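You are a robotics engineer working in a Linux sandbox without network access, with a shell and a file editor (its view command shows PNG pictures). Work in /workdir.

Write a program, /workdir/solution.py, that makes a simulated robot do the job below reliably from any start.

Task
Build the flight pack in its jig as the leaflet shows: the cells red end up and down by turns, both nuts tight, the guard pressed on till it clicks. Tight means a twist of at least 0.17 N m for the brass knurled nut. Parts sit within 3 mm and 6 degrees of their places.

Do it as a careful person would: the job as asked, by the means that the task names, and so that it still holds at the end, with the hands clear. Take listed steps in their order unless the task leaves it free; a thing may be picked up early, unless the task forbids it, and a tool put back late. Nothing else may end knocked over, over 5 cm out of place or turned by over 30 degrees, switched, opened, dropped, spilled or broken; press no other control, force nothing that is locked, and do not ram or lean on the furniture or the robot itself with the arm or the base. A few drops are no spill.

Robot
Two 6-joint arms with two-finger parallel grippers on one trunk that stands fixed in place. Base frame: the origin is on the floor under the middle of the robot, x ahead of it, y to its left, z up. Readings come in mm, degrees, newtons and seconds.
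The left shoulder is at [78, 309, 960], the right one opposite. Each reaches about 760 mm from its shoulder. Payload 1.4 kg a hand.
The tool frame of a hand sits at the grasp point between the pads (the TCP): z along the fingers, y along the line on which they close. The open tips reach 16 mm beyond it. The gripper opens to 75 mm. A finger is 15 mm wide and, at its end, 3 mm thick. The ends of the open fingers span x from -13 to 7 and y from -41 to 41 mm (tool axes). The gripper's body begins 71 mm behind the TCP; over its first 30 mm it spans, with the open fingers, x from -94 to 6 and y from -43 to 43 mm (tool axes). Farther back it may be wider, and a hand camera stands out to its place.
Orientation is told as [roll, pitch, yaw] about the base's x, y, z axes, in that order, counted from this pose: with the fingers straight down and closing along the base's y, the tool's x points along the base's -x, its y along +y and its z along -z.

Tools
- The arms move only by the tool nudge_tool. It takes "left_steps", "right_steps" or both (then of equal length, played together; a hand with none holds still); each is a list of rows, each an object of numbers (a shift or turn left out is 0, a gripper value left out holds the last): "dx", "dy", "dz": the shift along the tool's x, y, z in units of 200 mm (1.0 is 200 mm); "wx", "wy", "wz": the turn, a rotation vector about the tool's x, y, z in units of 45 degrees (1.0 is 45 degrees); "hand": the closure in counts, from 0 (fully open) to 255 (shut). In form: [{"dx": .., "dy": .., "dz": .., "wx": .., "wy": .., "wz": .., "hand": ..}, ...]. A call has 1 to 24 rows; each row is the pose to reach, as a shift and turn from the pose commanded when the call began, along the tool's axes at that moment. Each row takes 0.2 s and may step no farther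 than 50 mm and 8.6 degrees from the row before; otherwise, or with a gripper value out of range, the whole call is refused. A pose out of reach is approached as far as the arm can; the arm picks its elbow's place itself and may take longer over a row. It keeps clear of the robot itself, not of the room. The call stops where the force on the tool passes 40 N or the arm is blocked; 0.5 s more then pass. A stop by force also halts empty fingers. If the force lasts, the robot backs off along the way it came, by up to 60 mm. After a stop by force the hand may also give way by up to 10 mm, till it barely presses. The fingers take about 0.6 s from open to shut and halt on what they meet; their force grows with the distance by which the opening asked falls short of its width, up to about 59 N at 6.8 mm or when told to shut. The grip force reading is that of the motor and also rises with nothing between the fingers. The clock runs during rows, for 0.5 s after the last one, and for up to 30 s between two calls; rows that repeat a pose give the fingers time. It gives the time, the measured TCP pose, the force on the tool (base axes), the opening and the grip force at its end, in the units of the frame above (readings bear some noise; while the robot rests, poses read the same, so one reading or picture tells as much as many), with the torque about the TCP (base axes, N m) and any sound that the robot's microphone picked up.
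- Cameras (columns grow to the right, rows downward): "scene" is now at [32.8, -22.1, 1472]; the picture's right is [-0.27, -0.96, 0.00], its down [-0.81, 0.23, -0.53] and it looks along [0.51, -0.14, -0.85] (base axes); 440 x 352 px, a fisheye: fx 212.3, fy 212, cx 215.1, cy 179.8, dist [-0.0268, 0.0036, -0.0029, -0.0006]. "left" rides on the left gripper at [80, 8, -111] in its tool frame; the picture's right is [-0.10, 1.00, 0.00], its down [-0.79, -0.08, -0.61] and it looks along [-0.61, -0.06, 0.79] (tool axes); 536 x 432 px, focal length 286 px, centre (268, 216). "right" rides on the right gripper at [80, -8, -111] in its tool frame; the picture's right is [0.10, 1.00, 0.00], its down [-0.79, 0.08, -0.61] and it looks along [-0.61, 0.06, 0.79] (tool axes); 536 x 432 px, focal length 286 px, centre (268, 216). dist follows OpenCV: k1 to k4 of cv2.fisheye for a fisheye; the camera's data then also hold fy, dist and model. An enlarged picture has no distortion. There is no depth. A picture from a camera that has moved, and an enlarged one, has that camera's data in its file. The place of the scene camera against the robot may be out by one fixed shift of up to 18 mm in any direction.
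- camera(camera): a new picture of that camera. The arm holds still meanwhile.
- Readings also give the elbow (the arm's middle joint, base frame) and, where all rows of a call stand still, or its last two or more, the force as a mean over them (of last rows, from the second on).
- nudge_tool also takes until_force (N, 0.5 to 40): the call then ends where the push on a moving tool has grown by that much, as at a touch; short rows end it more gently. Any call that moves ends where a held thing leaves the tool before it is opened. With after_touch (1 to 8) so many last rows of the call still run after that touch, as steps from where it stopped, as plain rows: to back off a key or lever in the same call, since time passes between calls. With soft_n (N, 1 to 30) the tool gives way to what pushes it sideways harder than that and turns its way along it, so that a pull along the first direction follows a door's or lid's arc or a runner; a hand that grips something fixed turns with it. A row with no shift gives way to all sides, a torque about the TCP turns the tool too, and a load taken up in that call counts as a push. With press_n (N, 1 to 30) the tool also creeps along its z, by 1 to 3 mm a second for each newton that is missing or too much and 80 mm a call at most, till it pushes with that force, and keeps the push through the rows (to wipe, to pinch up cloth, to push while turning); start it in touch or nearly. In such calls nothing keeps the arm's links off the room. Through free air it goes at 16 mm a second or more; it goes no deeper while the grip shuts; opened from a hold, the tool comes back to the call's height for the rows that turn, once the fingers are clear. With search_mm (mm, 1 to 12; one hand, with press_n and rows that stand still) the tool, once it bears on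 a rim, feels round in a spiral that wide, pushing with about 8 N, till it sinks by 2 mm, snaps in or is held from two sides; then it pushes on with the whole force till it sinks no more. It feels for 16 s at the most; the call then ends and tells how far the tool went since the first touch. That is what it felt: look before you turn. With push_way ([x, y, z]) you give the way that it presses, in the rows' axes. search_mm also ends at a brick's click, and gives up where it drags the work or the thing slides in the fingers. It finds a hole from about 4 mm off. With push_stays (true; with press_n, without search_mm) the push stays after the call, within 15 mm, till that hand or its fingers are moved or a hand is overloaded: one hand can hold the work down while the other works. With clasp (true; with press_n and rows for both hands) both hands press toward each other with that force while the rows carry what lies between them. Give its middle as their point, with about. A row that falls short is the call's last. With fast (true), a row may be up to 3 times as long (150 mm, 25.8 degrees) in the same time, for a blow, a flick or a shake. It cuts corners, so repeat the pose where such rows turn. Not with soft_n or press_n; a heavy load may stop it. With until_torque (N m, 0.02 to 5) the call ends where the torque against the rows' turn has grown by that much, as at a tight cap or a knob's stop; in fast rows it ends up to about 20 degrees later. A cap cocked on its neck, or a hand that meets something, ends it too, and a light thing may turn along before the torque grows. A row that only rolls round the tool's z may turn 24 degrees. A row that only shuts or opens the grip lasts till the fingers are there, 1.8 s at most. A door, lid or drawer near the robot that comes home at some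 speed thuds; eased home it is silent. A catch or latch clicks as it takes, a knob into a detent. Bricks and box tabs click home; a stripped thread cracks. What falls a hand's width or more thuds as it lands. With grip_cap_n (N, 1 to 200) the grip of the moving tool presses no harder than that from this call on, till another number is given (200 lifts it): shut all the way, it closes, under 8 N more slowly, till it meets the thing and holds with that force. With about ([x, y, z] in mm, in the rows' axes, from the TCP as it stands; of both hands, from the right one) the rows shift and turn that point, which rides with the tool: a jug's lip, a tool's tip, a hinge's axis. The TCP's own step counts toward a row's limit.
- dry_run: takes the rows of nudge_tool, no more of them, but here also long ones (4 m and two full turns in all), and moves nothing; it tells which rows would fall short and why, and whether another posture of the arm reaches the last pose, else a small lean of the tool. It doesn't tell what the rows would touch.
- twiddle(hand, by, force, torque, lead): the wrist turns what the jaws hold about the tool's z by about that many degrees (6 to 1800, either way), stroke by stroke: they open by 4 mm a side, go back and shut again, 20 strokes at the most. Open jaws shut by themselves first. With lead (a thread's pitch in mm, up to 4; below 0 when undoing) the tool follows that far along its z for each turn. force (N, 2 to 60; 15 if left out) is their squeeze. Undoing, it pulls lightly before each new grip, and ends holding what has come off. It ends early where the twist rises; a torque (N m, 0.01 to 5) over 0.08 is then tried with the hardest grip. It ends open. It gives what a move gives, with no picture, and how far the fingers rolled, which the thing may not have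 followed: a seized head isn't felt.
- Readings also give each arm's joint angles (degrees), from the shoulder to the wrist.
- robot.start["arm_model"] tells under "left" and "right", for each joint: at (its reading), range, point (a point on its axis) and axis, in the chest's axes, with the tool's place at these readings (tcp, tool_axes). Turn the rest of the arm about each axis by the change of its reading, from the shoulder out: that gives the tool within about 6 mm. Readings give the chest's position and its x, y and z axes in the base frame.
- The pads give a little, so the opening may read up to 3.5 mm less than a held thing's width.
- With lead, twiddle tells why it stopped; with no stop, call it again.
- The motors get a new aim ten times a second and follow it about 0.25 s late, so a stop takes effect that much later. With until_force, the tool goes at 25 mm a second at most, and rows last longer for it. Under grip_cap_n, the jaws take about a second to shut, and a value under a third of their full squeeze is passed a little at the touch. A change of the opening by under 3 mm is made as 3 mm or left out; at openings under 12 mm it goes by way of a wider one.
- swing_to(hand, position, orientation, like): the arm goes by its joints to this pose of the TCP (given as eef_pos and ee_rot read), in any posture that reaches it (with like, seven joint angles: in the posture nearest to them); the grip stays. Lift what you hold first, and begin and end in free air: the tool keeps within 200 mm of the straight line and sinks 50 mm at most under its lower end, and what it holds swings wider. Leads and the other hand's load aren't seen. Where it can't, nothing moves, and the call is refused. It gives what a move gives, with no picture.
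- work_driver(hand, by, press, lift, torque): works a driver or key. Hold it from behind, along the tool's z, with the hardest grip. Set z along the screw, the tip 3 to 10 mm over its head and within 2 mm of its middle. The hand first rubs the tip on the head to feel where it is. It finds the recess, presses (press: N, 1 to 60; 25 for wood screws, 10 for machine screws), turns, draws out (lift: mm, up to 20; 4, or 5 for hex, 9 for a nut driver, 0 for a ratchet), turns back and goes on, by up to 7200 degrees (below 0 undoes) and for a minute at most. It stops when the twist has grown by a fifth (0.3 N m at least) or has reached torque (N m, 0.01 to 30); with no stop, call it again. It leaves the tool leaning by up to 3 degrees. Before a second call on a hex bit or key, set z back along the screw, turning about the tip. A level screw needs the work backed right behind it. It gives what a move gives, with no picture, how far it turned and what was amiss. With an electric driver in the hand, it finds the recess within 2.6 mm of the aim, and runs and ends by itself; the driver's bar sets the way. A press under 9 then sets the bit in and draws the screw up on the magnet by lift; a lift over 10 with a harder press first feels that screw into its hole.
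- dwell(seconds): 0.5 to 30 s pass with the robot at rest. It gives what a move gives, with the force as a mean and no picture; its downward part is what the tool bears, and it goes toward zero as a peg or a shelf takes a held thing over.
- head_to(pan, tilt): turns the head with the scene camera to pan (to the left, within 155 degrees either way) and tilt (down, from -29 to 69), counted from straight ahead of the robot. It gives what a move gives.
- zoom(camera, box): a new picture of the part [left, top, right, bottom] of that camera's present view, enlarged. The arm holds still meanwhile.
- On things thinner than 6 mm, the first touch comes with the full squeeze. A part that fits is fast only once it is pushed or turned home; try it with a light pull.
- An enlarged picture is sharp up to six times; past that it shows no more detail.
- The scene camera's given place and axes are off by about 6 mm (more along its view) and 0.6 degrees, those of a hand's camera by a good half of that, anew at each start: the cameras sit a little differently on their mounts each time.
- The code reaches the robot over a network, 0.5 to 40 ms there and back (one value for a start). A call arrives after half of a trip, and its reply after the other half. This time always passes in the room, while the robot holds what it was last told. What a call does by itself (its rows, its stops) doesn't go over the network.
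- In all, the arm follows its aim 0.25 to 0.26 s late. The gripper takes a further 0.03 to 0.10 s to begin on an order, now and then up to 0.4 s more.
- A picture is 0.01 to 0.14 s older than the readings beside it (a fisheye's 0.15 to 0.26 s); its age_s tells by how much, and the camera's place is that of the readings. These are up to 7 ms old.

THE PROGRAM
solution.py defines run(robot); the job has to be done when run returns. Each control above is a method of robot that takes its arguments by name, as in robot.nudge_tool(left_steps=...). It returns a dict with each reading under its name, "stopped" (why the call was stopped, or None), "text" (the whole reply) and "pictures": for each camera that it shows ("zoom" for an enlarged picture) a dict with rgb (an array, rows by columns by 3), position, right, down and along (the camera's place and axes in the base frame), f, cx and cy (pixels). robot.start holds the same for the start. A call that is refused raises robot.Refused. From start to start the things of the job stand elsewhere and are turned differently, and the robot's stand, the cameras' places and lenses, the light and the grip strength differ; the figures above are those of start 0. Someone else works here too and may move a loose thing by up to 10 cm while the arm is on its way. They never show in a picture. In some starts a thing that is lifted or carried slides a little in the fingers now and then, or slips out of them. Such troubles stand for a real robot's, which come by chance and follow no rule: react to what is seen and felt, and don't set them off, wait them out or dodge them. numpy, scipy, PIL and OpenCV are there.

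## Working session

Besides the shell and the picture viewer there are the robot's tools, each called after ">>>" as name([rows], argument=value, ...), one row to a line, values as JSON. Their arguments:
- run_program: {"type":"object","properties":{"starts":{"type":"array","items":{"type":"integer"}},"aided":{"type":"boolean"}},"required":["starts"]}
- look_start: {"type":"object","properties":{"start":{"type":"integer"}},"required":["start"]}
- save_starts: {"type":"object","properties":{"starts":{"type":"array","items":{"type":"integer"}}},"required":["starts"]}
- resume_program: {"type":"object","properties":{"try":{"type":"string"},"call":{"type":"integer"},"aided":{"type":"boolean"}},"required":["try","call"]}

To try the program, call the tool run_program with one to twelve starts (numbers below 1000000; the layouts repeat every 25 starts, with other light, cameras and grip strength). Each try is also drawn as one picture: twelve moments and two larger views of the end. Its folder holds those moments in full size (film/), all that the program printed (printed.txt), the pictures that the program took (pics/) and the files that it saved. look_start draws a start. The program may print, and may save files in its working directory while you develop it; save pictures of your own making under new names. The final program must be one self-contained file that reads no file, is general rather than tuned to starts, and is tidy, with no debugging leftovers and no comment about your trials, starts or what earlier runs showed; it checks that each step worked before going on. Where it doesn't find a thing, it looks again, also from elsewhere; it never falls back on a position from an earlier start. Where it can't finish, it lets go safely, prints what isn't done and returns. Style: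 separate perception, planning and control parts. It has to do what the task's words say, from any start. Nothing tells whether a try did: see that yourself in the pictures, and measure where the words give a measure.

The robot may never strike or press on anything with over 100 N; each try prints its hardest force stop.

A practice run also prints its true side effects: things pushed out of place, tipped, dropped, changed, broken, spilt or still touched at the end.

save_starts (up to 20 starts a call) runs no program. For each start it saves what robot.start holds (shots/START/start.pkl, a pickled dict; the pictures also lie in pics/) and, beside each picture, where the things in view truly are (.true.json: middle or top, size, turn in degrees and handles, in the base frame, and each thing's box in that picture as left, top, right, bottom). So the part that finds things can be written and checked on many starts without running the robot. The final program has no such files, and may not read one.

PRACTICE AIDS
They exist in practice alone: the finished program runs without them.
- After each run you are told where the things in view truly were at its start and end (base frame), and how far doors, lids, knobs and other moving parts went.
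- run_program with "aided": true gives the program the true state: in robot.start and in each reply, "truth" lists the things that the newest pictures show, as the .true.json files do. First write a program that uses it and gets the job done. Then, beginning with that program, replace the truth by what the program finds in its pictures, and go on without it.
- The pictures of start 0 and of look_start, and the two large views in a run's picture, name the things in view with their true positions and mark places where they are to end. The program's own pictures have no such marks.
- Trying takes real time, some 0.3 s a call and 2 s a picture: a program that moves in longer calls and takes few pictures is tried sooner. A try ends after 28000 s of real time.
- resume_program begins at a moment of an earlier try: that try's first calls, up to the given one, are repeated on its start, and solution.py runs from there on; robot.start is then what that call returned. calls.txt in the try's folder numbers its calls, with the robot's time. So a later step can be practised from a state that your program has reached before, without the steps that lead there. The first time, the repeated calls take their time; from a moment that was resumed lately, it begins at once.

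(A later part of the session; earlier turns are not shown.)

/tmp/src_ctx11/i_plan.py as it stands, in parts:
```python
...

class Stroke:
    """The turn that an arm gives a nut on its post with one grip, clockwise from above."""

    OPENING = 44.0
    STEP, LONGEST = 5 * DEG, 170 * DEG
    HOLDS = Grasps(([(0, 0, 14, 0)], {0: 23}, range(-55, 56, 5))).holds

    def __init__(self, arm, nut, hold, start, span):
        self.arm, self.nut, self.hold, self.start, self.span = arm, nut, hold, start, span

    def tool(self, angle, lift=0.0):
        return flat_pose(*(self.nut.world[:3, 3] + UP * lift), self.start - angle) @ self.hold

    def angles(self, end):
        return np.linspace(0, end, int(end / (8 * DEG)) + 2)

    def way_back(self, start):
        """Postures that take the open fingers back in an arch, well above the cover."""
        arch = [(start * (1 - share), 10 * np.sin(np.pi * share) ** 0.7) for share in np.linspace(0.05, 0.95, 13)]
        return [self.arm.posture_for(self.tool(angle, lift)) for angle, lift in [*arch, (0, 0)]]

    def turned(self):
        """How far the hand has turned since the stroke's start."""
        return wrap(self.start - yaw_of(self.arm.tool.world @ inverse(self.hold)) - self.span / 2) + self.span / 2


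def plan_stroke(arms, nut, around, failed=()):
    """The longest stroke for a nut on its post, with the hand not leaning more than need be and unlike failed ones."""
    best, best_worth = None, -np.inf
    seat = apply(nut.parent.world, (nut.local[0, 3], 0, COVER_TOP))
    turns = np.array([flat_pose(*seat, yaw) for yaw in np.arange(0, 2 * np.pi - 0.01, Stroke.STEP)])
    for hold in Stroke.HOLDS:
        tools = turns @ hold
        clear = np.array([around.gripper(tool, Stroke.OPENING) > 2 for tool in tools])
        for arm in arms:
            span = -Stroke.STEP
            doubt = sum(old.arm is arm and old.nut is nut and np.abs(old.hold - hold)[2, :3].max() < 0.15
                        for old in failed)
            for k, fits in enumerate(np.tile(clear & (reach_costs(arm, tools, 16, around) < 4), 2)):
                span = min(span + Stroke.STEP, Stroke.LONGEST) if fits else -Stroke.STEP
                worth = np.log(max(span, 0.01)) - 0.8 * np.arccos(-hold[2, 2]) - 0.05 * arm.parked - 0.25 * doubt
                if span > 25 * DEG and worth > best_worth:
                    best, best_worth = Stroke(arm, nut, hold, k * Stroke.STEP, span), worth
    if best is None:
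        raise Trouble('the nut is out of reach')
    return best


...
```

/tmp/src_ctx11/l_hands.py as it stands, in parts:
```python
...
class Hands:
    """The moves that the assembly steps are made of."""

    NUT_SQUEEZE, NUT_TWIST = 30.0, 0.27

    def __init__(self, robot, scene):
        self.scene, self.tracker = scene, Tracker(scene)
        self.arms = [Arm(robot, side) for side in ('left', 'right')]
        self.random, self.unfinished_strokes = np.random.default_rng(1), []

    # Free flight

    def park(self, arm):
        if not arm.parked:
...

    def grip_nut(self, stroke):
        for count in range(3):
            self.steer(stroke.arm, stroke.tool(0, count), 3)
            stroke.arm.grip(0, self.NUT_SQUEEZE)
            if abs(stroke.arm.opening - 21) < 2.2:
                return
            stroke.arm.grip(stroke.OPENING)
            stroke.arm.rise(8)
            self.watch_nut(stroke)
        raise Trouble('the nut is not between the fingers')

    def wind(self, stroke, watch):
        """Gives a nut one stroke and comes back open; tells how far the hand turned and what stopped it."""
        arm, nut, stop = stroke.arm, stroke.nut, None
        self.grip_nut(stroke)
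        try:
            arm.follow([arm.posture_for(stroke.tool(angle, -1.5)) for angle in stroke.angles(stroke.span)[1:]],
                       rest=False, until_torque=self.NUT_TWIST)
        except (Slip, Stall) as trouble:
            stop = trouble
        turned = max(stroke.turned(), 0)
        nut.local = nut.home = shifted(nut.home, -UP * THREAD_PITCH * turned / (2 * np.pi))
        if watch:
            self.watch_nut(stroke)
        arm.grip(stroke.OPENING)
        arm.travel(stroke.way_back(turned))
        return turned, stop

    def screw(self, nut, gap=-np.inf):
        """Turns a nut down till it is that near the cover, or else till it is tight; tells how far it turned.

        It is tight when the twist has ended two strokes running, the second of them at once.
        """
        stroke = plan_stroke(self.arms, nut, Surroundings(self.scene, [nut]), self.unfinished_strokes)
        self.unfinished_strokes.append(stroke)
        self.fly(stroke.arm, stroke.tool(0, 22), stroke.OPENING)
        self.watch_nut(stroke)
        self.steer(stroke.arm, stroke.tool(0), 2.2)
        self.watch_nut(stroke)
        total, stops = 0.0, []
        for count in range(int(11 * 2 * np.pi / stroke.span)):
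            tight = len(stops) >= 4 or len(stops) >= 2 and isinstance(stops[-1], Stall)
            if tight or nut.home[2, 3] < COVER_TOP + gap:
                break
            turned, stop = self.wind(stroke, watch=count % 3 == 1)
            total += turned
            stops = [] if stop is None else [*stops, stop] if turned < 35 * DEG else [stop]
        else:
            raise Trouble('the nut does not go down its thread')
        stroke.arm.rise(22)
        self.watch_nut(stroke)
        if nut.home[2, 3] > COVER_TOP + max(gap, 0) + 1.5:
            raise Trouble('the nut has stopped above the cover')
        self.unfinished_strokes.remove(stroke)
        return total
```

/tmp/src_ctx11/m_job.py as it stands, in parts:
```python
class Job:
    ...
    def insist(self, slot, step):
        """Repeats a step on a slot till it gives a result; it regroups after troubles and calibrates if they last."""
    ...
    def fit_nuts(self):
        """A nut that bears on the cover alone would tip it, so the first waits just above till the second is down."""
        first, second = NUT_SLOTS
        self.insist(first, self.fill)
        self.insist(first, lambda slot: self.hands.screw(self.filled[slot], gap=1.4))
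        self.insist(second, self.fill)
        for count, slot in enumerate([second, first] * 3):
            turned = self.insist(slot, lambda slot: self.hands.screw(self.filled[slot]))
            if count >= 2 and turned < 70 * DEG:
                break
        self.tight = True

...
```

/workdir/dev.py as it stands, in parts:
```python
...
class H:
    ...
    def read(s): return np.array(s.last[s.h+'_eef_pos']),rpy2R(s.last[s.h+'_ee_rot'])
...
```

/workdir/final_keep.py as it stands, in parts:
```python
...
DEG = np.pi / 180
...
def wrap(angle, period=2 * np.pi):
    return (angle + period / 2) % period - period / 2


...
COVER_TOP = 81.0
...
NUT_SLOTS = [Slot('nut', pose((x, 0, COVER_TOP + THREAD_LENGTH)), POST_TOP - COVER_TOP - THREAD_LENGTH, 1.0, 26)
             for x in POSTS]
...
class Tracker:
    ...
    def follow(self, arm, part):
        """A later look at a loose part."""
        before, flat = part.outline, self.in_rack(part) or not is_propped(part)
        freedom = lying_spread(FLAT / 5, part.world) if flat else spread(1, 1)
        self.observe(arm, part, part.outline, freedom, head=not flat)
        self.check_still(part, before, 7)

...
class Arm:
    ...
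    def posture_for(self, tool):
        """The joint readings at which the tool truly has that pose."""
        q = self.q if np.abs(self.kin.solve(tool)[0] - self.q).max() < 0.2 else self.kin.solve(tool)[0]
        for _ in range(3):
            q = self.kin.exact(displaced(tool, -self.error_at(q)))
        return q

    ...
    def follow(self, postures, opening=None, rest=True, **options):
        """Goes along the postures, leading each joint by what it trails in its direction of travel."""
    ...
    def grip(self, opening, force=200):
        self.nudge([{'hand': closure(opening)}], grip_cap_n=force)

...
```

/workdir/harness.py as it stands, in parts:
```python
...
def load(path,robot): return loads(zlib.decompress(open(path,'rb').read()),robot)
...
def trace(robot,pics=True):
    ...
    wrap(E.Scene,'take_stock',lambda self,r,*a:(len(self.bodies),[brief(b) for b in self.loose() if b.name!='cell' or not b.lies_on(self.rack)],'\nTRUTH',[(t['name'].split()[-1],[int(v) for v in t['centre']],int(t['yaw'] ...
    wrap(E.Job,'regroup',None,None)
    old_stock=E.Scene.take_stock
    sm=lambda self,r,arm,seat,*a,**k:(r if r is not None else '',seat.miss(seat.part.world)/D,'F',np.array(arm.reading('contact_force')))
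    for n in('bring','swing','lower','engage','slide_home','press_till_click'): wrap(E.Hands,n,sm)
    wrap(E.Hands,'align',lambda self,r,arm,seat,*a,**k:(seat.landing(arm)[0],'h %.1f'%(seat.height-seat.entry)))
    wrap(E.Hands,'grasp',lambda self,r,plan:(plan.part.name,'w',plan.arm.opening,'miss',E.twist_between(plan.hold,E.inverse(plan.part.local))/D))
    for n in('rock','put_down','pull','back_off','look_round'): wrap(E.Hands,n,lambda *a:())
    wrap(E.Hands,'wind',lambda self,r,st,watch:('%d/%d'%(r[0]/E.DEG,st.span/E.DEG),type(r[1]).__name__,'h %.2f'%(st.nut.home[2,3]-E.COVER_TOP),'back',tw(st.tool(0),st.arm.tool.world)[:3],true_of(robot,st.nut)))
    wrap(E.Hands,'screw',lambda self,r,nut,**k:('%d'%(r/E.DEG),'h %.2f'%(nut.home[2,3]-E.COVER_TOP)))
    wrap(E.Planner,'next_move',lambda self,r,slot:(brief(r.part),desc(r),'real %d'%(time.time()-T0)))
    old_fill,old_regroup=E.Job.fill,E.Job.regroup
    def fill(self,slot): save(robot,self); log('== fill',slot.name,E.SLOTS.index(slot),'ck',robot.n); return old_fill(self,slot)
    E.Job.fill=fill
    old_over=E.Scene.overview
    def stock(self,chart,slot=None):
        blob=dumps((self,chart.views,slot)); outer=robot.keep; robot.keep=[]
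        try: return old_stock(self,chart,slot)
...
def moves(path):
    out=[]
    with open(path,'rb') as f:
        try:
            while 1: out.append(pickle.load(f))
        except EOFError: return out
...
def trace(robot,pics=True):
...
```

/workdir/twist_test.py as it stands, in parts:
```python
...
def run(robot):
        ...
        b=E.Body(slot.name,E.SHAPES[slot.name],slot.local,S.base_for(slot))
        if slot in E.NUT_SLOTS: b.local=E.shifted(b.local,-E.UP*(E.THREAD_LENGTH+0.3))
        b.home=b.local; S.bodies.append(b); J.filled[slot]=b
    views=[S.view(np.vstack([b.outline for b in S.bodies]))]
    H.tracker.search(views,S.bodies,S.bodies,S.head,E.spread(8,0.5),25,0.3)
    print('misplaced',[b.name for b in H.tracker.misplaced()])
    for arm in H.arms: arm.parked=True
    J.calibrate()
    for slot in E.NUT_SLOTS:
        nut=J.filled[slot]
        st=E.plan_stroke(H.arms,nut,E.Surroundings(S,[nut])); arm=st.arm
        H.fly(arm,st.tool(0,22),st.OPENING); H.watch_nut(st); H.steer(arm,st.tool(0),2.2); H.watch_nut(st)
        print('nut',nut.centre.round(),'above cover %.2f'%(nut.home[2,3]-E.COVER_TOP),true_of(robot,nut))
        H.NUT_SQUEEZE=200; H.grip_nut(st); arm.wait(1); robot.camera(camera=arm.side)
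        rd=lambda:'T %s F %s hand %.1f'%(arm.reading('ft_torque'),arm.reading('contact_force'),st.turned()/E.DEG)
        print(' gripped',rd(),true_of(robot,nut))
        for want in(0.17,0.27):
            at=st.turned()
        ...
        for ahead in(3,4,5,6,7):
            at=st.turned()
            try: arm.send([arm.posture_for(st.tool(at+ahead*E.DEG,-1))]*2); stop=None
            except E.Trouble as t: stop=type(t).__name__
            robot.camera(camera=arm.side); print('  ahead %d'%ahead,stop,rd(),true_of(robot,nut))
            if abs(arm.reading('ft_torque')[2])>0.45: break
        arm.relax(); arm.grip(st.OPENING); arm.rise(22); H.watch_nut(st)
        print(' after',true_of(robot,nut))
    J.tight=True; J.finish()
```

```bash
cd /workdir; python3 - <<'E'
def sub(path,a,b):
    s=open(path).read(); assert s.count(a)==1,(path,a,s.count(a)); open(path,'w').write(s.replace(a,b))
P,H,J='src/i_plan.py','src/l_hands.py','src/m_job.py'
sub(P,'''class Stroke:
''','''class Effort:
    """How a nut is turned: the squeeze (N), the twist that ends a stroke (N m), the turn per row and per stroke."""

    def __init__(self, squeeze, twist, step, span):
        self.squeeze, self.twist, self.step, self.span = squeeze, twist, step, span


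RUN_DOWN = Effort(30, 0.27, 8 * DEG, 170 * DEG)
TIGHTEN = Effort(100, 0.4, 4 * DEG, 85 * DEG)


class Stroke:
''')
sub(P,"    OPENING = 44.0\n    STEP, LONGEST = 5 * DEG, 170 * DEG\n","    OPENING, STEP = 44.0, 5 * DEG\n")
sub(P,"Stroke.LONGEST","RUN_DOWN.span")
sub(P,'''    def angles(self, end):
        return np.linspace(0, end, int(end / (8 * DEG)) + 2)
''','''    def way_forward(self, effort):
        """Postures that turn the nut and lead it down a little."""
        end = min(self.span, effort.span)
        angles = np.linspace(0, end, int(end / effort.step) + 2)
        return [self.arm.posture_for(self.tool(angle, -1.5)) for angle in angles[1:]]
''')
sub(H,"    NUT_SQUEEZE, NUT_TWIST = 30.0, 0.27\n\n","")
sub(H,"def grip_nut(self, stroke):","def grip_nut(self, stroke, squeeze):")
sub(H,"stroke.arm.grip(0, self.NUT_SQUEEZE)","stroke.arm.grip(0, squeeze)")
sub(H,"def wind(self, stroke, watch):","def wind(self, stroke, effort, watch):")
sub(H,"        self.grip_nut(stroke)\n","        self.grip_nut(stroke, effort.squeeze)\n")
sub(H,'''            arm.follow([arm.posture_for(stroke.tool(angle, -1.5)) for angle in stroke.angles(stroke.span)[1:]],
                       rest=False, until_torque=self.NUT_TWIST)
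''','''            arm.follow(stroke.way_forward(effort), rest=False, until_torque=effort.twist)
''')
sub(H,'''        It is tight when the twist has ended two strokes running, the second of them at once.
''','''        Once it bears, the strokes are slow and firm. It is tight when the twist has ended two strokes running, the
        second of them before the fingers have passed much more than one facet of its rim.
''')
sub(H,'''            tight = len(stops) >= 4 or len(stops) >= 2 and isinstance(stops[-1], Stall)
            if tight or nut.home[2, 3] < COVER_TOP + gap:
                break
            turned, stop = self.wind(stroke, watch=count % 3 == 1)
            total += turned
            stops = [] if stop is None else [*stops, stop] if turned < 35 * DEG else [stop]
''','''            height = nut.home[2, 3] - COVER_TOP
            if height < gap or len(stops) >= 4 or len(stops) >= 2 and isinstance(stops[-1], Stall):
                break
            turned, stop = self.wind(stroke, TIGHTEN if stops or height < 0 else RUN_DOWN, watch=count % 3 == 1)
            total += turned
            stops = [] if stop is None else [*stops, stop] if turned < 45 * DEG else [stop]
''')
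sub(J,'''        """A nut that bears on the cover alone would tip it, so the first waits just above till the second is down."""
        first, second = NUT_SLOTS
        self.insist(first, self.fill)
        self.insist(first, lambda slot: self.hands.screw(self.filled[slot], gap=1.4))
        self.insist(second, self.fill)
        for count, slot in enumerate([second, first] * 3):
            turned = self.insist(slot, lambda slot: self.hands.screw(self.filled[slot]))
            if count >= 2 and turned < 70 * DEG:
''','''        """A nut that bears on the cover alone would tip it, so both are run down near it, then tightened by turns."""
        for slot, gap in zip(NUT_SLOTS, (1.4, 0.4)):
            self.insist(slot, self.fill)
            self.insist(slot, lambda slot: self.hands.screw(self.filled[slot], gap))
        for count, slot in enumerate(NUT_SLOTS * 3):
            turned = self.insist(slot, lambda slot: self.hands.screw(self.filled[slot]))
            if count >= 2 and turned < 90 * DEG:
''')
sub('harness.py',"wrap(E.Hands,'wind',lambda self,r,st,watch:('%d/%d'%(r[0]/E.DEG,st.span/E.DEG),","wrap(E.Hands,'wind',lambda self,r,st,effort,watch:('%d/%d'%(r[0]/E.DEG,min(st.span,effort.span)/E.DEG),")
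sub('harness.py',"lambda self,r,nut,**k:('%d'%(r/E.DEG)","lambda self,r,nut,*a,**k:('%d'%(r/E.DEG)")
E
python3 build.py; diff final_keep.py final.py; awk 'length>120' final.py; python3 -m pyflakes final.py 2>&1 | head
```

```text
1821a1822,1832
> class Effort:
>     """How a nut is turned: the squeeze (N), the twist that ends a stroke (N m), the turn per row and per stroke."""
> 
>     def __init__(self, squeeze, twist, step, span):
>         self.squeeze, self.twist, self.step, self.span = squeeze, twist, step, span
> 
> 
> RUN_DOWN = Effort(30, 0.27, 8 * DEG, 170 * DEG)
> TIGHTEN = Effort(100, 0.4, 4 * DEG, 85 * DEG)
> 
> 
1825,1826c1836
<     OPENING = 44.0
<     STEP, LONGEST = 5 * DEG, 170 * DEG
---
>     OPENING, STEP = 44.0, 5 * DEG
1835,1836c1845,1849
<     def angles(self, end):
<         return np.linspace(0, end, int(end / (8 * DEG)) + 2)
---
>     def way_forward(self, effort):
>         """Postures that turn the nut and lead it down a little."""
>         end = min(self.span, effort.span)
>         angles = np.linspace(0, end, int(end / effort.step) + 2)
>         return [self.arm.posture_for(self.tool(angle, -1.5)) for angle in angles[1:]]
1861c1874
<                 span = min(span + Stroke.STEP, Stroke.LONGEST) if fits else -Stroke.STEP
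---
>                 span = min(span + Stroke.STEP, RUN_DOWN.span) if fits else -Stroke.STEP
2295,2296d2307
<     NUT_SQUEEZE, NUT_TWIST = 30.0, 0.27
< 
2522c2533
<     def grip_nut(self, stroke):
---
>     def grip_nut(self, stroke, squeeze):
2525c2536
<             stroke.arm.grip(0, self.NUT_SQUEEZE)
---
>             stroke.arm.grip(0, squeeze)
2533c2544
<     def wind(self, stroke, watch):
---
>     def wind(self, stroke, effort, watch):
2536c2547
<         self.grip_nut(stroke)
---
>         self.grip_nut(stroke, effort.squeeze)
2538,2539c2549
<             arm.follow([arm.posture_for(stroke.tool(angle, -1.5)) for angle in stroke.angles(stroke.span)[1:]],
<                        rest=False, until_torque=self.NUT_TWIST)
---
>             arm.follow(stroke.way_forward(effort), rest=False, until_torque=effort.twist)
2553c2563,2564
<         It is tight when the twist has ended two strokes running, the second of them at once.
---
>         Once it bears, the strokes are slow and firm. It is tight when the twist has ended two strokes running, the
>         second of them before the fingers have passed much more than one facet of its rim.
2563,2564c2574,2575
<             tight = len(stops) >= 4 or len(stops) >= 2 and isinstance(stops[-1], Stall)
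<             if tight or nut.home[2, 3] < COVER_TOP + gap:
---
>             height = nut.home[2, 3] - COVER_TOP
>             if height < gap or len(stops) >= 4 or len(stops) >= 2 and isinstance(stops[-1], Stall):
2566c2577
<             turned, stop = self.wind(stroke, watch=count % 3 == 1)
---
>             turned, stop = self.wind(stroke, TIGHTEN if stops or height < 0 else RUN_DOWN, watch=count % 3 == 1)
2568c2579
<             stops = [] if stop is None else [*stops, stop] if turned < 35 * DEG else [stop]
---
>             stops = [] if stop is None else [*stops, stop] if turned < 45 * DEG else [stop]
2690,2695c2701,2705
<         """A nut that bears on the cover alone would tip it, so the first waits just above till the second is down."""
<         first, second = NUT_SLOTS
<         self.insist(first, self.fill)
<         self.insist(first, lambda slot: self.hands.screw(self.filled[slot], gap=1.4))
<         self.insist(second, self.fill)
<         for count, slot in enumerate([second, first] * 3):
---
>         """A nut that bears on the cover alone would tip it, so both are run down near it, then tightened by turns."""
>         for slot, gap in zip(NUT_SLOTS, (1.4, 0.4)):
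>             self.insist(slot, self.fill)
>             self.insist(slot, lambda slot: self.hands.screw(self.filled[slot], gap))
>         for count, slot in enumerate(NUT_SLOTS * 3):
2697c2707
<             if count >= 2 and turned < 70 * DEG:
---
>             if count >= 2 and turned < 90 * DEG:
python3.13: No module named pyflakes
```

```bash
cd /workdir; python3 - <<'E'
s=open('twist_test.py').read()
a=s.index("    for slot in E.NUT_SLOTS:\n        nut="); b=s.index("    J.tight=True")
s=s[:a]+'''    trace(robot,False)
    for k in(0,1,0): H.screw(J.filled[E.NUT_SLOTS[k]])
'''+s[b:]
open('twist_test5.py','w').write(s)
E
cp twist_test5.py solution.py
```

```text
(no output)
```

>>> resume_program(try="046_start63", call=1384, aided=true)

```text
start 63: the program ran to its end; ended at 2088 s after 126 calls; force stops 0; side effects: none; picture: runs/053_start63/film.png
truly, at the start (base frame, mm): cell shell middle [445.0, -193.0, 786.0], turned -86.0 degrees; lithium cell middle [513.0, 200.0, 776.0], turned -90.0 degrees; lithium cell middle [513.0, 252.0, 776.0], turned -90.0 degrees; lithium cell middle [569.0, 148.0, 776.0], turned -90.0 degrees; lithium cell middle [569.0, 252.0, 776.0], turned -90.0 degrees; lithium cell middle [513.0, 148.0, 776.0], turned -90.0 degrees; lithium cell middle [569.0, 200.0, 776.0], turned -90.0 degrees; orange spacer frame middle [520.0, -272.0, 745.0], turned -87.0 degrees; green contact board middle [625.0, -293.0, 758.0], turned 0.0 degrees; blue pack cover middle [663.0, -318.0, 745.0], turned 56.0 degrees; red connector guard middle [550.0, 305.0, 747.0], turned -94.0 degrees
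truly, at the end (base frame, mm): cell shell middle [560.0, -35.0, 792.0], turned -90.0 degrees; lithium cell middle [561.0, -67.0, 782.0], turned -170.0 degrees; lithium cell middle [561.0, -3.0, 782.0], turned -130.0 degrees; lithium cell middle [561.0, -24.0, 782.0], turned -51.0 degrees; lithium cell middle [561.0, -45.0, 782.0], turned 10.0 degrees; lithium cell middle [561.0, 20.0, 782.0], turned -80.0 degrees; lithium cell middle [561.0, -88.0, 782.0], turned -39.0 degrees; orange spacer frame middle [560.0, -34.0, 806.0], turned -90.0 degrees; green contact board middle [561.0, -34.0, 825.0], turned -90.0 degrees; blue pack cover middle [561.0, -35.0, 822.0], turned -90.0 degrees; brass knurled nut middle [560.0, 40.0, 833.0], turned 162.0 degrees; brass knurled nut middle [561.0, -110.0, 833.0], turned 11.0 degrees; red connector guard middle [561.0, -60.0, 835.0], turned -90.0 degrees
[('shell', [561, -35, 792], -90, 0), ('frame', [561, -35, 806], -90, 0), ('cover', [561, -35, 822], -90, 0)]
offset [ 1.8 -8.9  0.0]
misplaced []
The flight pack is built.
```

```bash
cd /workdir; cp final_keep.py solution.py; grep -v "^observe" runs/053_start63/trace.txt | cut -c1-150
```

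```text
wind [1414-1419 t1940] 83/85 NoneType h -0.49 back [0.9 1.3 1.7] T[562, 40, 834] y-121 t0
!! 1421 nudge_tool stopped in row 23 (left hand): the torque grew by the amount asked; the commanded pose is now the measured one [] 21.2 75.0
wind [1419-1427 t1955] 79/85 Stall h -0.20 back [1.2 -1.6 5.1] T[561, 40, 833] y162 t0
!! 1430 nudge_tool stopped in row 10 (left hand): the torque grew by the amount asked; the commanded pose is now the measured one [] 20.2 75.0
wind [1427-1433 t1967] 28/85 Stall h -0.27 back [-1.9 0.9 -3.8] T[561, 40, 833] y162 t0
screw [1403-1437 t1970] 191 h -0.40
!! 1459 nudge_tool stopped in row 6 (right hand): the torque grew by the amount asked; the commanded pose is now the measured one [] 44.4 20.5
wind [1452-1462 t2014] 13/85 Stall h -0.57 back [1.5 2.0 4.8] T[561, -110, 833] y11 t0
!! 1465 nudge_tool stopped in row 6 (right hand): the torque grew by the amount asked; the commanded pose is now the measured one [] 44.4 20.5
wind [1462-1471 t2024] 13/85 Stall h -0.61 back [1.6 0.8 3.0] T[561, -111, 833] y11 t0
screw [1437-1475 t2027] 27 h -0.63
!! 1490 nudge_tool stopped in row 10 (left hand): the torque grew by the amount asked; the commanded pose is now the measured one [] 20.7 44.4
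wind [1488-1493 t2061] 28/85 Stall h -0.36 back [0.3 0.1 -0.1] T[560, 40, 833] y162 t0
!! 1495 nudge_tool stopped in row 10 (left hand): the torque grew by the amount asked; the commanded pose is now the measured one [] 20.5 44.4
wind [1493-1501 t2071] 27/85 Stall h -0.22 back [-0.2 0.9 -1.9] T[560, 40, 833] y162 t0
screw [1475-1505 t2074] 55 h -0.29
back_off [1505-1509 t2088]
back_off [1509-1509 t2088]
back_off [1509-1509 t2088]
back_off [1509-1509 t2088]
back_off [1509-1509 t2088]
back_off [1509-1509 t2088]
```

```bash
cd /workdir; cp stub.py solution.py; cat solution.py
```

```text
import sys; sys.path.insert(0,'/workdir')
from harness import *
def run(robot): go(robot,troubles=8,real=4600)
```

>>> run_program(starts=[38,69,52,47], aided=true)

```text
start 38: the program ran to its end; ended at 1928 s after 1409 calls; force stops 0; side effects: none; picture: runs/054_start38/film.png
truly, at the start (base frame, mm): cell shell middle [445.0, -193.0, 786.0], turned -86.0 degrees; lithium cell middle [513.0, 200.0, 776.0], turned -90.0 degrees; lithium cell middle [513.0, 252.0, 776.0], turned -90.0 degrees; lithium cell middle [569.0, 148.0, 776.0], turned -90.0 degrees; lithium cell middle [569.0, 252.0, 776.0], turned -90.0 degrees; lithium cell middle [513.0, 148.0, 776.0], turned -90.0 degrees; lithium cell middle [569.0, 200.0, 776.0], turned -90.0 degrees; orange spacer frame middle [520.0, -272.0, 745.0], turned -87.0 degrees; green contact board middle [625.0, -293.0, 758.0], turned 0.0 degrees; blue pack cover middle [663.0, -318.0, 745.0], turned 56.0 degrees; brass knurled nut middle [472.0, 20.0, 746.0], turned -126.0 degrees; brass knurled nut middle [445.0, 70.0, 746.0], turned 63.0 degrees
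truly, at the end (base frame, mm): cell shell middle [561.0, -35.0, 792.0], turned -90.0 degrees; lithium cell middle [561.0, -24.0, 782.0], turned 180.0 degrees; lithium cell middle [560.0, -45.0, 782.0], turned 51.0 degrees; lithium cell middle [561.0, -67.0, 782.0], turned -64.0 degrees; lithium cell middle [560.0, -88.0, 782.0], turned -121.0 degrees; lithium cell middle [560.0, 19.0, 782.0], turned -80.0 degrees; lithium cell middle [561.0, -3.0, 782.0], turned -110.0 degrees; orange spacer frame middle [561.0, -35.0, 806.0], turned -90.0 degrees; green contact board middle [560.0, -35.0, 825.0], turned -90.0 degrees; blue pack cover middle [560.0, -34.0, 822.0], turned -90.0 degrees; brass knurled nut middle [561.0, -110.0, 833.0], turned -69.0 degrees; brass knurled nut middle [561.0, 40.0, 833.0], turned 29.0 degrees; red connector guard middle [560.0, -61.0, 835.0], turned -90.0 degrees
The flight pack is built.
calls 1409 t 1927.4 real 3220

start 69: the program ran to its end; ended at 1855 s after 1340 calls; force stops 0; side effects: none; picture: runs/054_start69/film.png
truly, at the start (base frame, mm): cell shell middle [403.0, 4.0, 786.0], turned -122.0 degrees; lithium cell middle [478.0, 235.0, 776.0], turned -90.0 degrees; lithium cell middle [478.0, 287.0, 776.0], turned -90.0 degrees; lithium cell middle [534.0, 183.0, 776.0], turned -90.0 degrees; lithium cell middle [534.0, 287.0, 776.0], turned -90.0 degrees; lithium cell middle [448.0, 168.0, 772.0], turned -20.0 degrees; lithium cell middle [534.0, 235.0, 776.0], turned -90.0 degrees; orange spacer frame middle [439.0, -184.0, 745.0], turned -117.0 degrees; green contact board middle [477.0, -119.0, 762.0], turned 18.0 degrees; blue pack cover middle [606.0, -281.0, 745.0], turned 71.0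 degrees; brass knurled nut middle [405.0, 146.0, 746.0], turned -162.0 degrees; brass knurled nut middle [410.0, 294.0, 746.0], turned -71.0 degrees; red connector guard middle [467.0, 378.0, 747.0], turned 76.0 degrees
truly, at the end (base frame, mm): cell shell middle [526.0, 0.0, 792.0], turned -90.0 degrees; lithium cell middle [525.0, 54.0, 782.0], turned 110.0 degrees; lithium cell middle [526.0, -54.0, 782.0], turned -80.0 degrees; lithium cell middle [526.0, -32.0, 782.0], turned 169.0 degrees; lithium cell middle [526.0, -11.0, 782.0], turned -160.0 degrees; lithium cell middle [526.0, 10.0, 782.0], turned 59.0 degrees; lithium cell middle [526.0, 32.0, 782.0], turned -160.0 degrees; orange spacer frame middle [525.0, 0.0, 806.0], turned -90.0 degrees; green contact board middle [525.0, -1.0, 825.0], turned -90.0 degrees; blue pack cover middle [525.0, -1.0, 822.0], turned -90.0 degrees; brass knurled nut middle [525.0, -75.0, 833.0], turned -170.0 degrees; brass knurled nut middle [526.0, 75.0, 833.0], turned 103.0 degrees; red connector guard middle [525.0, -27.0, 835.0], turned 90.0 degrees
guard: the guard is not where it should be
The flight pack is built.
calls 1340 t 1854.4 real 3072

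start 52: the program ran to its end; ended at 1726 s after 1240 calls; force stops 0; side effects: none; picture: runs/054_start52/film.png
truly, at the start (base frame, mm): cell shell middle [438.0, -232.0, 786.0], turned -96.0 degrees; lithium cell middle [513.0, 270.0, 776.0], turned -90.0 degrees; lithium cell middle [513.0, 322.0, 776.0], turned -90.0 degrees; lithium cell middle [569.0, 218.0, 776.0], turned -90.0 degrees; lithium cell middle [569.0, 322.0, 776.0], turned -90.0 degrees; lithium cell middle [513.0, 218.0, 776.0], turned -90.0 degrees; lithium cell middle [569.0, 270.0, 776.0], turned -90.0 degrees; orange spacer frame middle [489.0, -83.0, 745.0], turned -80.0 degrees; green contact board middle [640.0, -257.0, 760.0], turned -86.0 degrees; blue pack cover middle [628.0, -198.0, 745.0], turned -86.0 degrees; brass knurled nut middle [514.0, 117.0, 746.0], turned -71.0 degrees; brass knurled nut middle [449.0, 272.0, 746.0], turned -89.0 degrees; red connector guard middle [408.0, 227.0, 747.0], turned -143.0 degrees
truly, at the end (base frame, mm): cell shell middle [561.0, 36.0, 792.0], turned -90.0 degrees; lithium cell middle [561.0, 47.0, 782.0], turned -127.0 degrees; lithium cell middle [561.0, -18.0, 782.0], turned 19.0 degrees; lithium cell middle [561.0, 3.0, 782.0], turned -159.0 degrees; lithium cell middle [561.0, 25.0, 782.0], turned 130.0 degrees; lithium cell middle [560.0, 90.0, 782.0], turned 120.0 degrees; lithium cell middle [561.0, 68.0, 782.0], turned 180.0 degrees; orange spacer frame middle [560.0, 36.0, 806.0], turned -90.0 degrees; green contact board middle [560.0, 36.0, 825.0], turned -90.0 degrees; blue pack cover middle [560.0, 36.0, 822.0], turned -90.0 degrees; brass knurled nut middle [561.0, -39.0, 833.0], turned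 -56.0 degrees; brass knurled nut middle [560.0, 111.0, 833.0], turned 106.0 degrees; red connector guard middle [561.0, 10.0, 835.0], turned -90.0 degrees
The flight pack is built.
calls 1240 t 1725.8 real 2810

start 47: the program ran to its end; ended at 1592 s after 1114 calls; force stops 0; side effects: none; picture: runs/054_start47/film.png
truly, at the start (base frame, mm): cell shell middle [377.0, -331.0, 786.0], turned -93.0 degrees; lithium cell middle [442.0, 200.0, 776.0], turned -90.0 degrees; lithium cell middle [442.0, 252.0, 776.0], turned -90.0 degrees; lithium cell middle [498.0, 148.0, 776.0], turned -90.0 degrees; lithium cell middle [498.0, 252.0, 776.0], turned -90.0 degrees; lithium cell middle [442.0, 148.0, 776.0], turned -90.0 degrees; lithium cell middle [498.0, 200.0, 776.0], turned -90.0 degrees; orange spacer frame middle [420.0, -275.0, 745.0], turned -90.0 degrees; green contact board middle [438.0, -165.0, 758.0], turned 134.0 degrees; blue pack cover middle [573.0, -316.0, 745.0], turned 68.0 degrees; brass knurled nut middle [400.0, 41.0, 746.0], turned -107.0 degrees; brass knurled nut middle [403.0, 102.0, 746.0], turned 146.0 degrees; red connector guard middle [381.0, 226.0, 747.0], turned -110.0 degrees; flight pack leaflet middle [727.0, -26.0, 885.0], turned -88.0 degrees
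truly, at the end (base frame, mm): cell shell middle [490.0, -35.0, 792.0], turned -90.0 degrees; lithium cell middle [490.0, 19.0, 782.0], turned 80.0 degrees; lithium cell middle [491.0, -45.0, 782.0], turned -79.0 degrees; lithium cell middle [490.0, -24.0, 782.0], turned 171.0 degrees; lithium cell middle [490.0, -89.0, 782.0], turned -171.0 degrees; lithium cell middle [491.0, -67.0, 782.0], turned -20.0 degrees; lithium cell middle [490.0, -3.0, 782.0], turned -149.0 degrees; orange spacer frame middle [490.0, -35.0, 806.0], turned -90.0 degrees; green contact board middle [490.0, -35.0, 825.0], turned -90.0 degrees; blue pack cover middle [490.0, -35.0, 822.0], turned -90.0 degrees; brass knurled nut middle [490.0, 40.0, 833.0], turned 59.0 degrees; brass knurled nut middle [490.0, -110.0, 833.0], turned 99.0 degrees; red connector guard middle [490.0, -61.0, 835.0], turned -89.0 degrees
The flight pack is built.
calls 1114 t 1591.6 real 2614
```

```bash
cd /workdir; cp final_keep.py solution.py; cat > nutlog.py <<'E'
import pickle,glob,re,sys,numpy as np
for d in sorted(glob.glob('/workdir/runs/%s_*'%sys.argv[1])):
    f=open(d+'/moves.pkl','rb'); M={}
    while True:
        try: n,name,k,r,note=pickle.load(f)
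        except EOFError: break
        if 'until_torque' in k:
            s='left' if 'left_steps' in k else 'right'
            M[n]=(r[s+'_ft_torque'][2],k['until_torque'])
    print('==',d[-7:]); row=[]; last=None
    for l in open(d+'/trace.txt'):
        if l.startswith('screw'):
            print('  ',' | '.join(row[-8:]),l.split(']')[-1].strip()); row=[]
        m=re.match(r'wind \[(\d+)-(\d+) t\d+\] (\d+)/\d+ (\w+) h (\S+) .*T\[\d+, (-?\d+), (\d+)\] y(-?\d+)',l)
        if m:
            a,b=int(m[1]),int(m[2]); T=[v for n,v in M.items() if a<n<=b]
            y=int(m[8]); dy=((last[1]-y)%360 if last and abs(last[0]-int(m[6]))<20 else -1); last=(int(m[6]),y)
            if dy>340: dy-=360
            row.append('%s%s%s %s d%d z%s T%.2f'%('' if row else 'y=%s@%d '%(m[6],y),'F' if T[-1][1]>.3 else 'r',m[4][:2],m[3],dy,m[7][1:],T[-1][0]))
E
python3 nutlog.py 054
```

```text
== start38
   rNo 109 d113 z36 T0.05 | rNo 109 d98 z36 T0.03 | rNo 109 d110 z36 T0.03 | rNo 110 d112 z36 T0.06 | rNo 109 d110 z36 T0.04 | rNo 109 d113 z35 T0.05 | rNo 109 d108 z35 T0.03 | rNo 109 d110 z35 T0.10 1533 h 1.18
   rNo 134 d134 z36 T0.06 | rNo 134 d135 z36 T0.08 | rNo 134 d136 z35 T0.07 | rNo 134 d134 z35 T0.02 | rNo 134 d135 z35 T0.01 | rNo 134 d135 z35 T0.05 | rNo 134 d135 z34 T0.04 | rNo 133 d135 z34 T0.02 1745 h 0.53
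   y=40@-83 rNo 124 d-1 z34 T0.03 | rNo 124 d121 z34 T0.06 | rNo 124 d133 z34 T0.10 | rNo 124 d134 z34 T0.06 | rNo 124 d134 z33 T0.05 | rSt 70 d70 z33 T-0.08 | FSt 27 d16 z33 T0.03 721 h 0.02
   y=-110@160 rNo 134 d-1 z34 T0.07 | FNo 84 d86 z33 T0.14 | FNo 83 d85 z33 T0.29 | FSt 50 d51 z33 T-0.13 | FSt 5 d7 z33 T0.02 358 h -0.34
   y=40@30 FSt 20 d-1 z33 T-0.06 | FSt 20 d1 z33 T-0.09 40 h -0.16
== start47
   rNo 149 d149 z37 T0.09 | rNo 149 d151 z37 T0.00 | rNo 149 d149 z36 T0.05 | rNo 149 d150 z36 T0.02 | rNo 149 d150 z36 T0.07 | rNo 149 d149 z36 T0.04 | rNo 149 d149 z35 T0.04 | rNo 149 d151 z35 T0.08 1493 h 1.35
   rNo 169 d167 z36 T0.07 | rNo 169 d170 z36 T0.07 | rNo 169 d169 z36 T0.01 | rNo 169 d170 z35 T0.08 | rNo 169 d165 z35 T0.04 | rNo 169 d169 z34 T0.06 | rNo 169 d169 z34 T0.04 | rNo 169 d169 z34 T0.09 1861 h 0.26
   y=40@-56 rNo 158 d-1 z34 T0.05 | rNo 159 d163 z34 T0.04 | rNo 159 d160 z34 T0.05 | rNo 159 d159 z33 T0.07 | FNo 84 d84 z33 T0.16 | FSt 54 d34 z33 T0.03 | FSt 12 d4 z33 T-0.19 788 h -0.36
   y=-110@-107 rNo 168 d-1 z33 T0.15 | FNo 83 d83 z33 T0.21 | FSt 73 d70 z33 T-0.26 | FSt 11 d1 z33 T-0.10 337 h -0.41
   y=40@59 FSt 14 d-1 z33 T0.01 | FSt 14 d0 z33 T-0.08 29 h -0.23
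== start52
   rNo 129 d135 z37 T0.01 | rNo 129 d135 z37 T0.04 | rNo 129 d135 z36 T0.04 | rNo 129 d135 z36 T0.04 | rNo 129 d135 z36 T0.04 | rNo 129 d135 z35 T0.08 | rNo 129 d135 z35 T0.06 | rNo 129 d135 z35 T0.03 1423 h 1.12
   rNo 114 d116 z36 T0.05 | rNo 114 d109 z35 T0.05 | rNo 114 d116 z35 T0.05 | rNo 114 d109 z35 T0.05 | rNo 114 d116 z35 T0.06 | rNo 114 d108 z34 T0.03 | rNo 114 d116 z34 T0.03 | rNo 114 d110 z34 T0.08 1832 h 0.32
   y=110@31 rNo 129 d-1 z35 T-0.01 | rNo 129 d135 z34 T0.07 | rNo 129 d135 z34 T0.03 | rNo 129 d137 z34 T0.11 | rNo 129 d134 z33 T0.05 | FNo 83 d88 z33 T0.34 | FSt 13 d14 z33 T0.02 | FSt 9 d2 z33 T-0.06 752 h -0.50
   y=-39@147 rNo 114 d-1 z34 T0.13 | FNo 84 d80 z33 T0.16 | FNo 83 d84 z33 T0.36 | FSt 39 d39 z33 T-0.05 | FSt 3 d0 z33 T-0.26 324 h -0.15
   y=111@106 FSt 9 d-1 z33 T-0.03 | FSt 9 d0 z33 T-0.02 18 h -0.34
== start69
   rNo 154 d146 z38 T0.03 | rNo 154 d154 z37 T0.02 | rNo 154 d157 z37 T0.00 | rNo 154 d155 z36 T0.06 | rNo 154 d154 z36 T0.05 | rNo 154 d154 z36 T0.03 | rNo 154 d154 z35 T0.02 | rNo 154 d151 z35 T0.08 1389 h 1.45
   rNo 134 d134 z36 T0.04 | rNo 134 d135 z36 T0.06 | rNo 134 d134 z35 T0.02 | rNo 133 d134 z35 T0.04 | rNo 134 d135 z35 T0.00 | rNo 134 d135 z35 T0.05 | rNo 134 d135 z34 T0.04 | rNo 134 d135 z34 T0.07 1746 h 0.49
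   y=75@123 rNo 154 d-1 z35 T0.05 | rNo 154 d159 z34 T0.05 | rNo 154 d153 z34 T0.07 | rNo 154 d156 z34 T0.02 | rNo 154 d154 z33 T0.04 | FNo 83 d83 z33 T0.18 | FSt 55 d31 z33 T-0.04 | FSt 14 d3 z33 T-0.24 926 h -0.49
   y=-74@115 rNo 138 d-1 z34 T0.09 | FNo 84 d83 z33 T0.15 | FNo 83 d87 z33 T0.16 | FNo 83 d83 z33 T0.26 | FSt 36 d31 z33 T-0.26 | FSt 20 d1 z33 T-0.17 447 h -0.25
   y=75@103 FSt 15 d-1 z33 T-0.03 | FSt 15 d0 z33 T-0.08 31 h -0.18
```

```bash
cd /workdir; awk '/== fill guard/{p=1} p' runs/054_start69/trace.txt | grep -v "^TRUTH" | cut -c1-190 | head -70; cp final.py solution.py; cp final.py /tmp/final_v3.py; python3 -c "import ast;ast.parse(open('solution.py').read())"; grep -n "open(\|pickle\|truth" solution.py
```

```text
== fill guard 12 ck 1231
next_move [1231-1231 t1728] guard[465, 383, 747] y72 t0 -> l 3.4 (l30 y-17 rm44 op17) (l30 y0 rm12 op11) x0 real 2828
review 1235 guard[465, 383, 747] y72 t0 ['-', '-'] T[402, 413, 747] y72 t0
observe [1235-1238] RAISED Trouble('the guard is not where it should be')
locate [1233-1238] RAISED Trouble('the guard is not where it should be')
grasp [1231-1238] RAISED Trouble('the guard is not where it should be')
## PRINT guard: the guard is not where it should be
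back_off [1238-1241 t1754]
back_off [1241-1241 t1754]
take_stock [1245-1249 t1754] 16 ['guard[400, 417, 747] y69 t0'] TRUTH [('shell', [526, 1, 792], -90, 0), ('cell', [526, 55, 782], 110, 0), ('cell', [526, -53, 782], -80, 180), ('cell', [526,
look_round [1249-1249 t1754]
== fill guard 12 ck 1249
next_move [1249-1249 t1754] guard[400, 417, 747] y69 t0 -> l 3.7 (l30 y-20 rm45 op17) (l30 y0 rm12 op7) x0 real 2876
review 1252 guard[400, 417, 747] y69 t0 ['0.60 t0', '0.43 t179'] T[402, 413, 747] y72 t0
observe [1252-1255 t1764] guard sup 0.95/77 tool [-1.7 0.7 0.3 -0.2 0.0 -0.0] part [1.5 0.9 0.0 -0.8 0.3 1.7] worst 0.99/101 rack
locate [1250-1255 t1764] guard[400, 419, 747] y71 t0 T[402, 413, 747] y72 t0
observe [1257-1259 t1773] guard sup 0.89/70 tool [-0.8 0.0 0.2 0.0 -0.0 -0.0] part [0.1 -0.5 -0.0 0.0 0.0 0.2] worst 0.96/49 rack
observe [1260-1262 t1776] guard sup 0.89/68 tool [-0.3 0.2 0.1 -0.0 -0.1 0.0] part [-0.0 -0.3 -0.0 0.0 0.0 0.1] worst 0.96/40 rack
grasp [1249-1263 t1777] guard w 19.9 miss [1.0 0.3 0.3 0.1 -0.1 -0.0]
observe [1264-1266 t1780] guard sup 0.89/40 tool [-0.2 -0.2 -0.0 -0.0 0.0 -0.1] part [0.0 -1.7 -0.4 -1.0 0.1 0.0] worst 0.92/74 rack
observe [1268-1271 t1789] guard sup 0.76/40 tool [-1.3 -0.9 -0.3 -0.0 -0.0 -0.2] part [-0.0 -0.1 -0.1 0.1 -0.0 0.0] worst 0.68/81 spacer
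bring [1266-1272 t1793]  [0.0 -0.6 11.5 -0.1 0.1 -0.2] F [-1.4 1.4 0.4]
observe [1272-1275 t1793] guard sup 0.70/40 tool [-0.2 0.2 -0.6 -0.0 -0.1 -0.1] part [0.0 0.2 0.1 -0.1 -0.0 0.0] worst 0.62/78 spacer
observe [1276-1279 t1795] guard sup 0.70/40 tool [-0.3 -0.1 0.0 0.0 -0.0 -0.0] part [-0.0 0.1 0.0 -0.1 -0.0 -0.0] worst 0.64/76 spacer
observe [1280-1283 t1798] guard sup 0.69/39 tool [-0.3 -0.2 -0.0 -0.0 -0.0 -0.1] part [-0.0 -0.0 0.0 0.0 -0.0 -0.0] worst 0.64/80 spacer
observe [1284-1287 t1800] guard sup 0.74/39 tool [-0.0 0.3 -0.2 0.1 -0.1 0.0] part [-0.0 0.1 0.1 -0.1 -0.0 -0.0] worst 0.64/78 spacer
align [1272-1287 t1800] [0.3 -0.5 0.0 0.0 0.2 -0.1] h 4.5
swing [1287-1288 t1803]  [-0.4 -1.1 5.6 -0.0 0.5 -0.4] F [-3.0 2.7 1.0]
observe [1288-1291 t1803] guard sup 0.68/40 tool [0.4 -0.2 1.1 -0.1 -0.1 0.0] part [-0.0 -0.0 -0.0 0.1 0.0 0.0] worst 0.63/76 spacer
rock [1291-1292 t1808]
observe [1292-1295 t1808] guard sup 0.60/40 tool [0.1 -0.1 0.4 -0.1 -0.1 -0.0] part [0.0 -0.1 -0.0 0.1 -0.0 0.0] worst 0.63/77 spacer
observe [1296-1299 t1811] guard sup 0.65/40 tool [-0.7 -0.1 -1.2 0.0 0.1 -0.0] part [-0.0 0.1 0.0 -0.1 -0.0 -0.0] worst 0.63/76 spacer
observe [1300-1303 t1814] guard sup 0.65/40 tool [0.1 0.5 -0.5 0.0 -0.0 0.0] part [-0.0 -0.1 -0.0 0.1 0.0 0.0] worst 0.63/77 spacer
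observe [1304-1307 t1817] guard sup 0.64/40 tool [0.4 0.3 0.2 0.0 -0.1 0.0] part [0.0 0.1 0.0 -0.0 0.0 0.0] worst 0.64/76 spacer
observe [1308-1311 t1820] guard sup 0.74/34 tool [-0.0 0.1 0.1 -0.0 -0.0 -0.0] part [-0.0 -0.1 -0.0 0.1 -0.1 -0.0] worst 0.64/75 spacer
observe [1312-1315 t1822] guard sup 0.68/40 tool [-0.3 0.2 -0.3 -0.0 0.1 0.0] part [-0.0 0.1 0.0 -0.1 0.0 0.0] worst 0.63/77 spacer
observe [1316-1319 t1825] guard sup 0.69/39 tool [0.3 0.0 0.1 -0.0 -0.1 -0.0] part [0.0 -0.0 -0.0 0.0 0.0 0.0] worst 0.64/79 spacer
align [1296-1319 t1825] [-0.2 -0.0 0.0 -0.1 0.1 0.1] h 4.6
swing [1319-1320 t1828]  [0.5 0.3 9.3 -0.1 0.1 0.2] F [-0.2 0.9 1.1]
observe [1320-1323 t1828] guard sup 0.62/40 tool [0.3 0.1 1.2 -0.0 -0.1 0.0] part [-0.0 0.2 0.1 -0.1 -0.1 -0.1] worst 0.64/76 spacer
rock [1323-1324 t1832]
observe [1324-1327 t1832] guard sup 0.70/40 tool [-0.3 -0.1 0.0 0.0 0.0 0.0] part [-0.0 -0.1 -0.0 0.1 0.1 0.0] worst 0.64/77 spacer
engage [1272-1327 t1832]  [0.4 1.5 4.6 -0.5 0.5 -0.3] F [1.6 0.5 1.1]
!! 1329 nudge_tool None ['heard: snap'] 19.9 44.2
press_till_click [1327-1329 t1837]  [-0.2 -1.7 -6.7 -1.7 0.8 -0.4] F [0.0 -1.0 17.2]
observe [1332-1335 t1843] guard sup 0.44/56 tool [-0.5 0.2 -0.7 -0.1 0.0 0.0] part [0.7 0.2 -0.7 -0.1 0.2 0.0] worst 0.60/140 cover
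back_off [1335-1338 t1854]
back_off [1338-1338 t1854]
back_off [1338-1338 t1854]
back_off [1338-1338 t1854]
back_off [1338-1338 t1854]
back_off [1338-1338 t1854]
## PRINT The flight pack is built.
end 1340 1854.4 real 3072.8897602558136
```

```bash
cd /workdir; ls; md5sum solution.py final.py /tmp/final_v3.py final_keep.py; wc -l solution.py; python3 -c "import ast;ast.parse(open('solution.py').read())"; ls runs | tail -20
```

```text
__pycache__
ba.py
build.py
cal1.py
cal2.pkl
cal2.py
dev.py
dump_true.py
ed.py
eng.py
final.py
final_keep.py
fing1.py
fing2.py
harness.py
kin.py
models.py
mont.py
nutlog.py
ortho.py
pics
plot.py
runs
shots
solution.py
src
start0
stiff.py
stub.py
t_dbg.py
t_find.py
t_hull.py
t_id.py
t_id2.py
t_plan.py
t_route.py
t_scene.py
twist_test.py
twist_test2.py
twist_test3.py
twist_test4.py
twist_test5.py
verb
33454fcd3c2b3d83425145aaa3da8a5e  solution.py
33454fcd3c2b3d83425145aaa3da8a5e  final.py
33454fcd3c2b3d83425145aaa3da8a5e  /tmp/final_v3.py
1773c055eaf1eefad5d05c7459d51492  final_keep.py
2739 solution.py
046_start22
046_start23
046_start24
046_start50
046_start53
046_start55
046_start57
046_start59
046_start61
046_start63
048_start63
049_start63
050_start63
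051_start63
052_start63
053_start63
054_start38
054_start47
054_start52
054_start69
```

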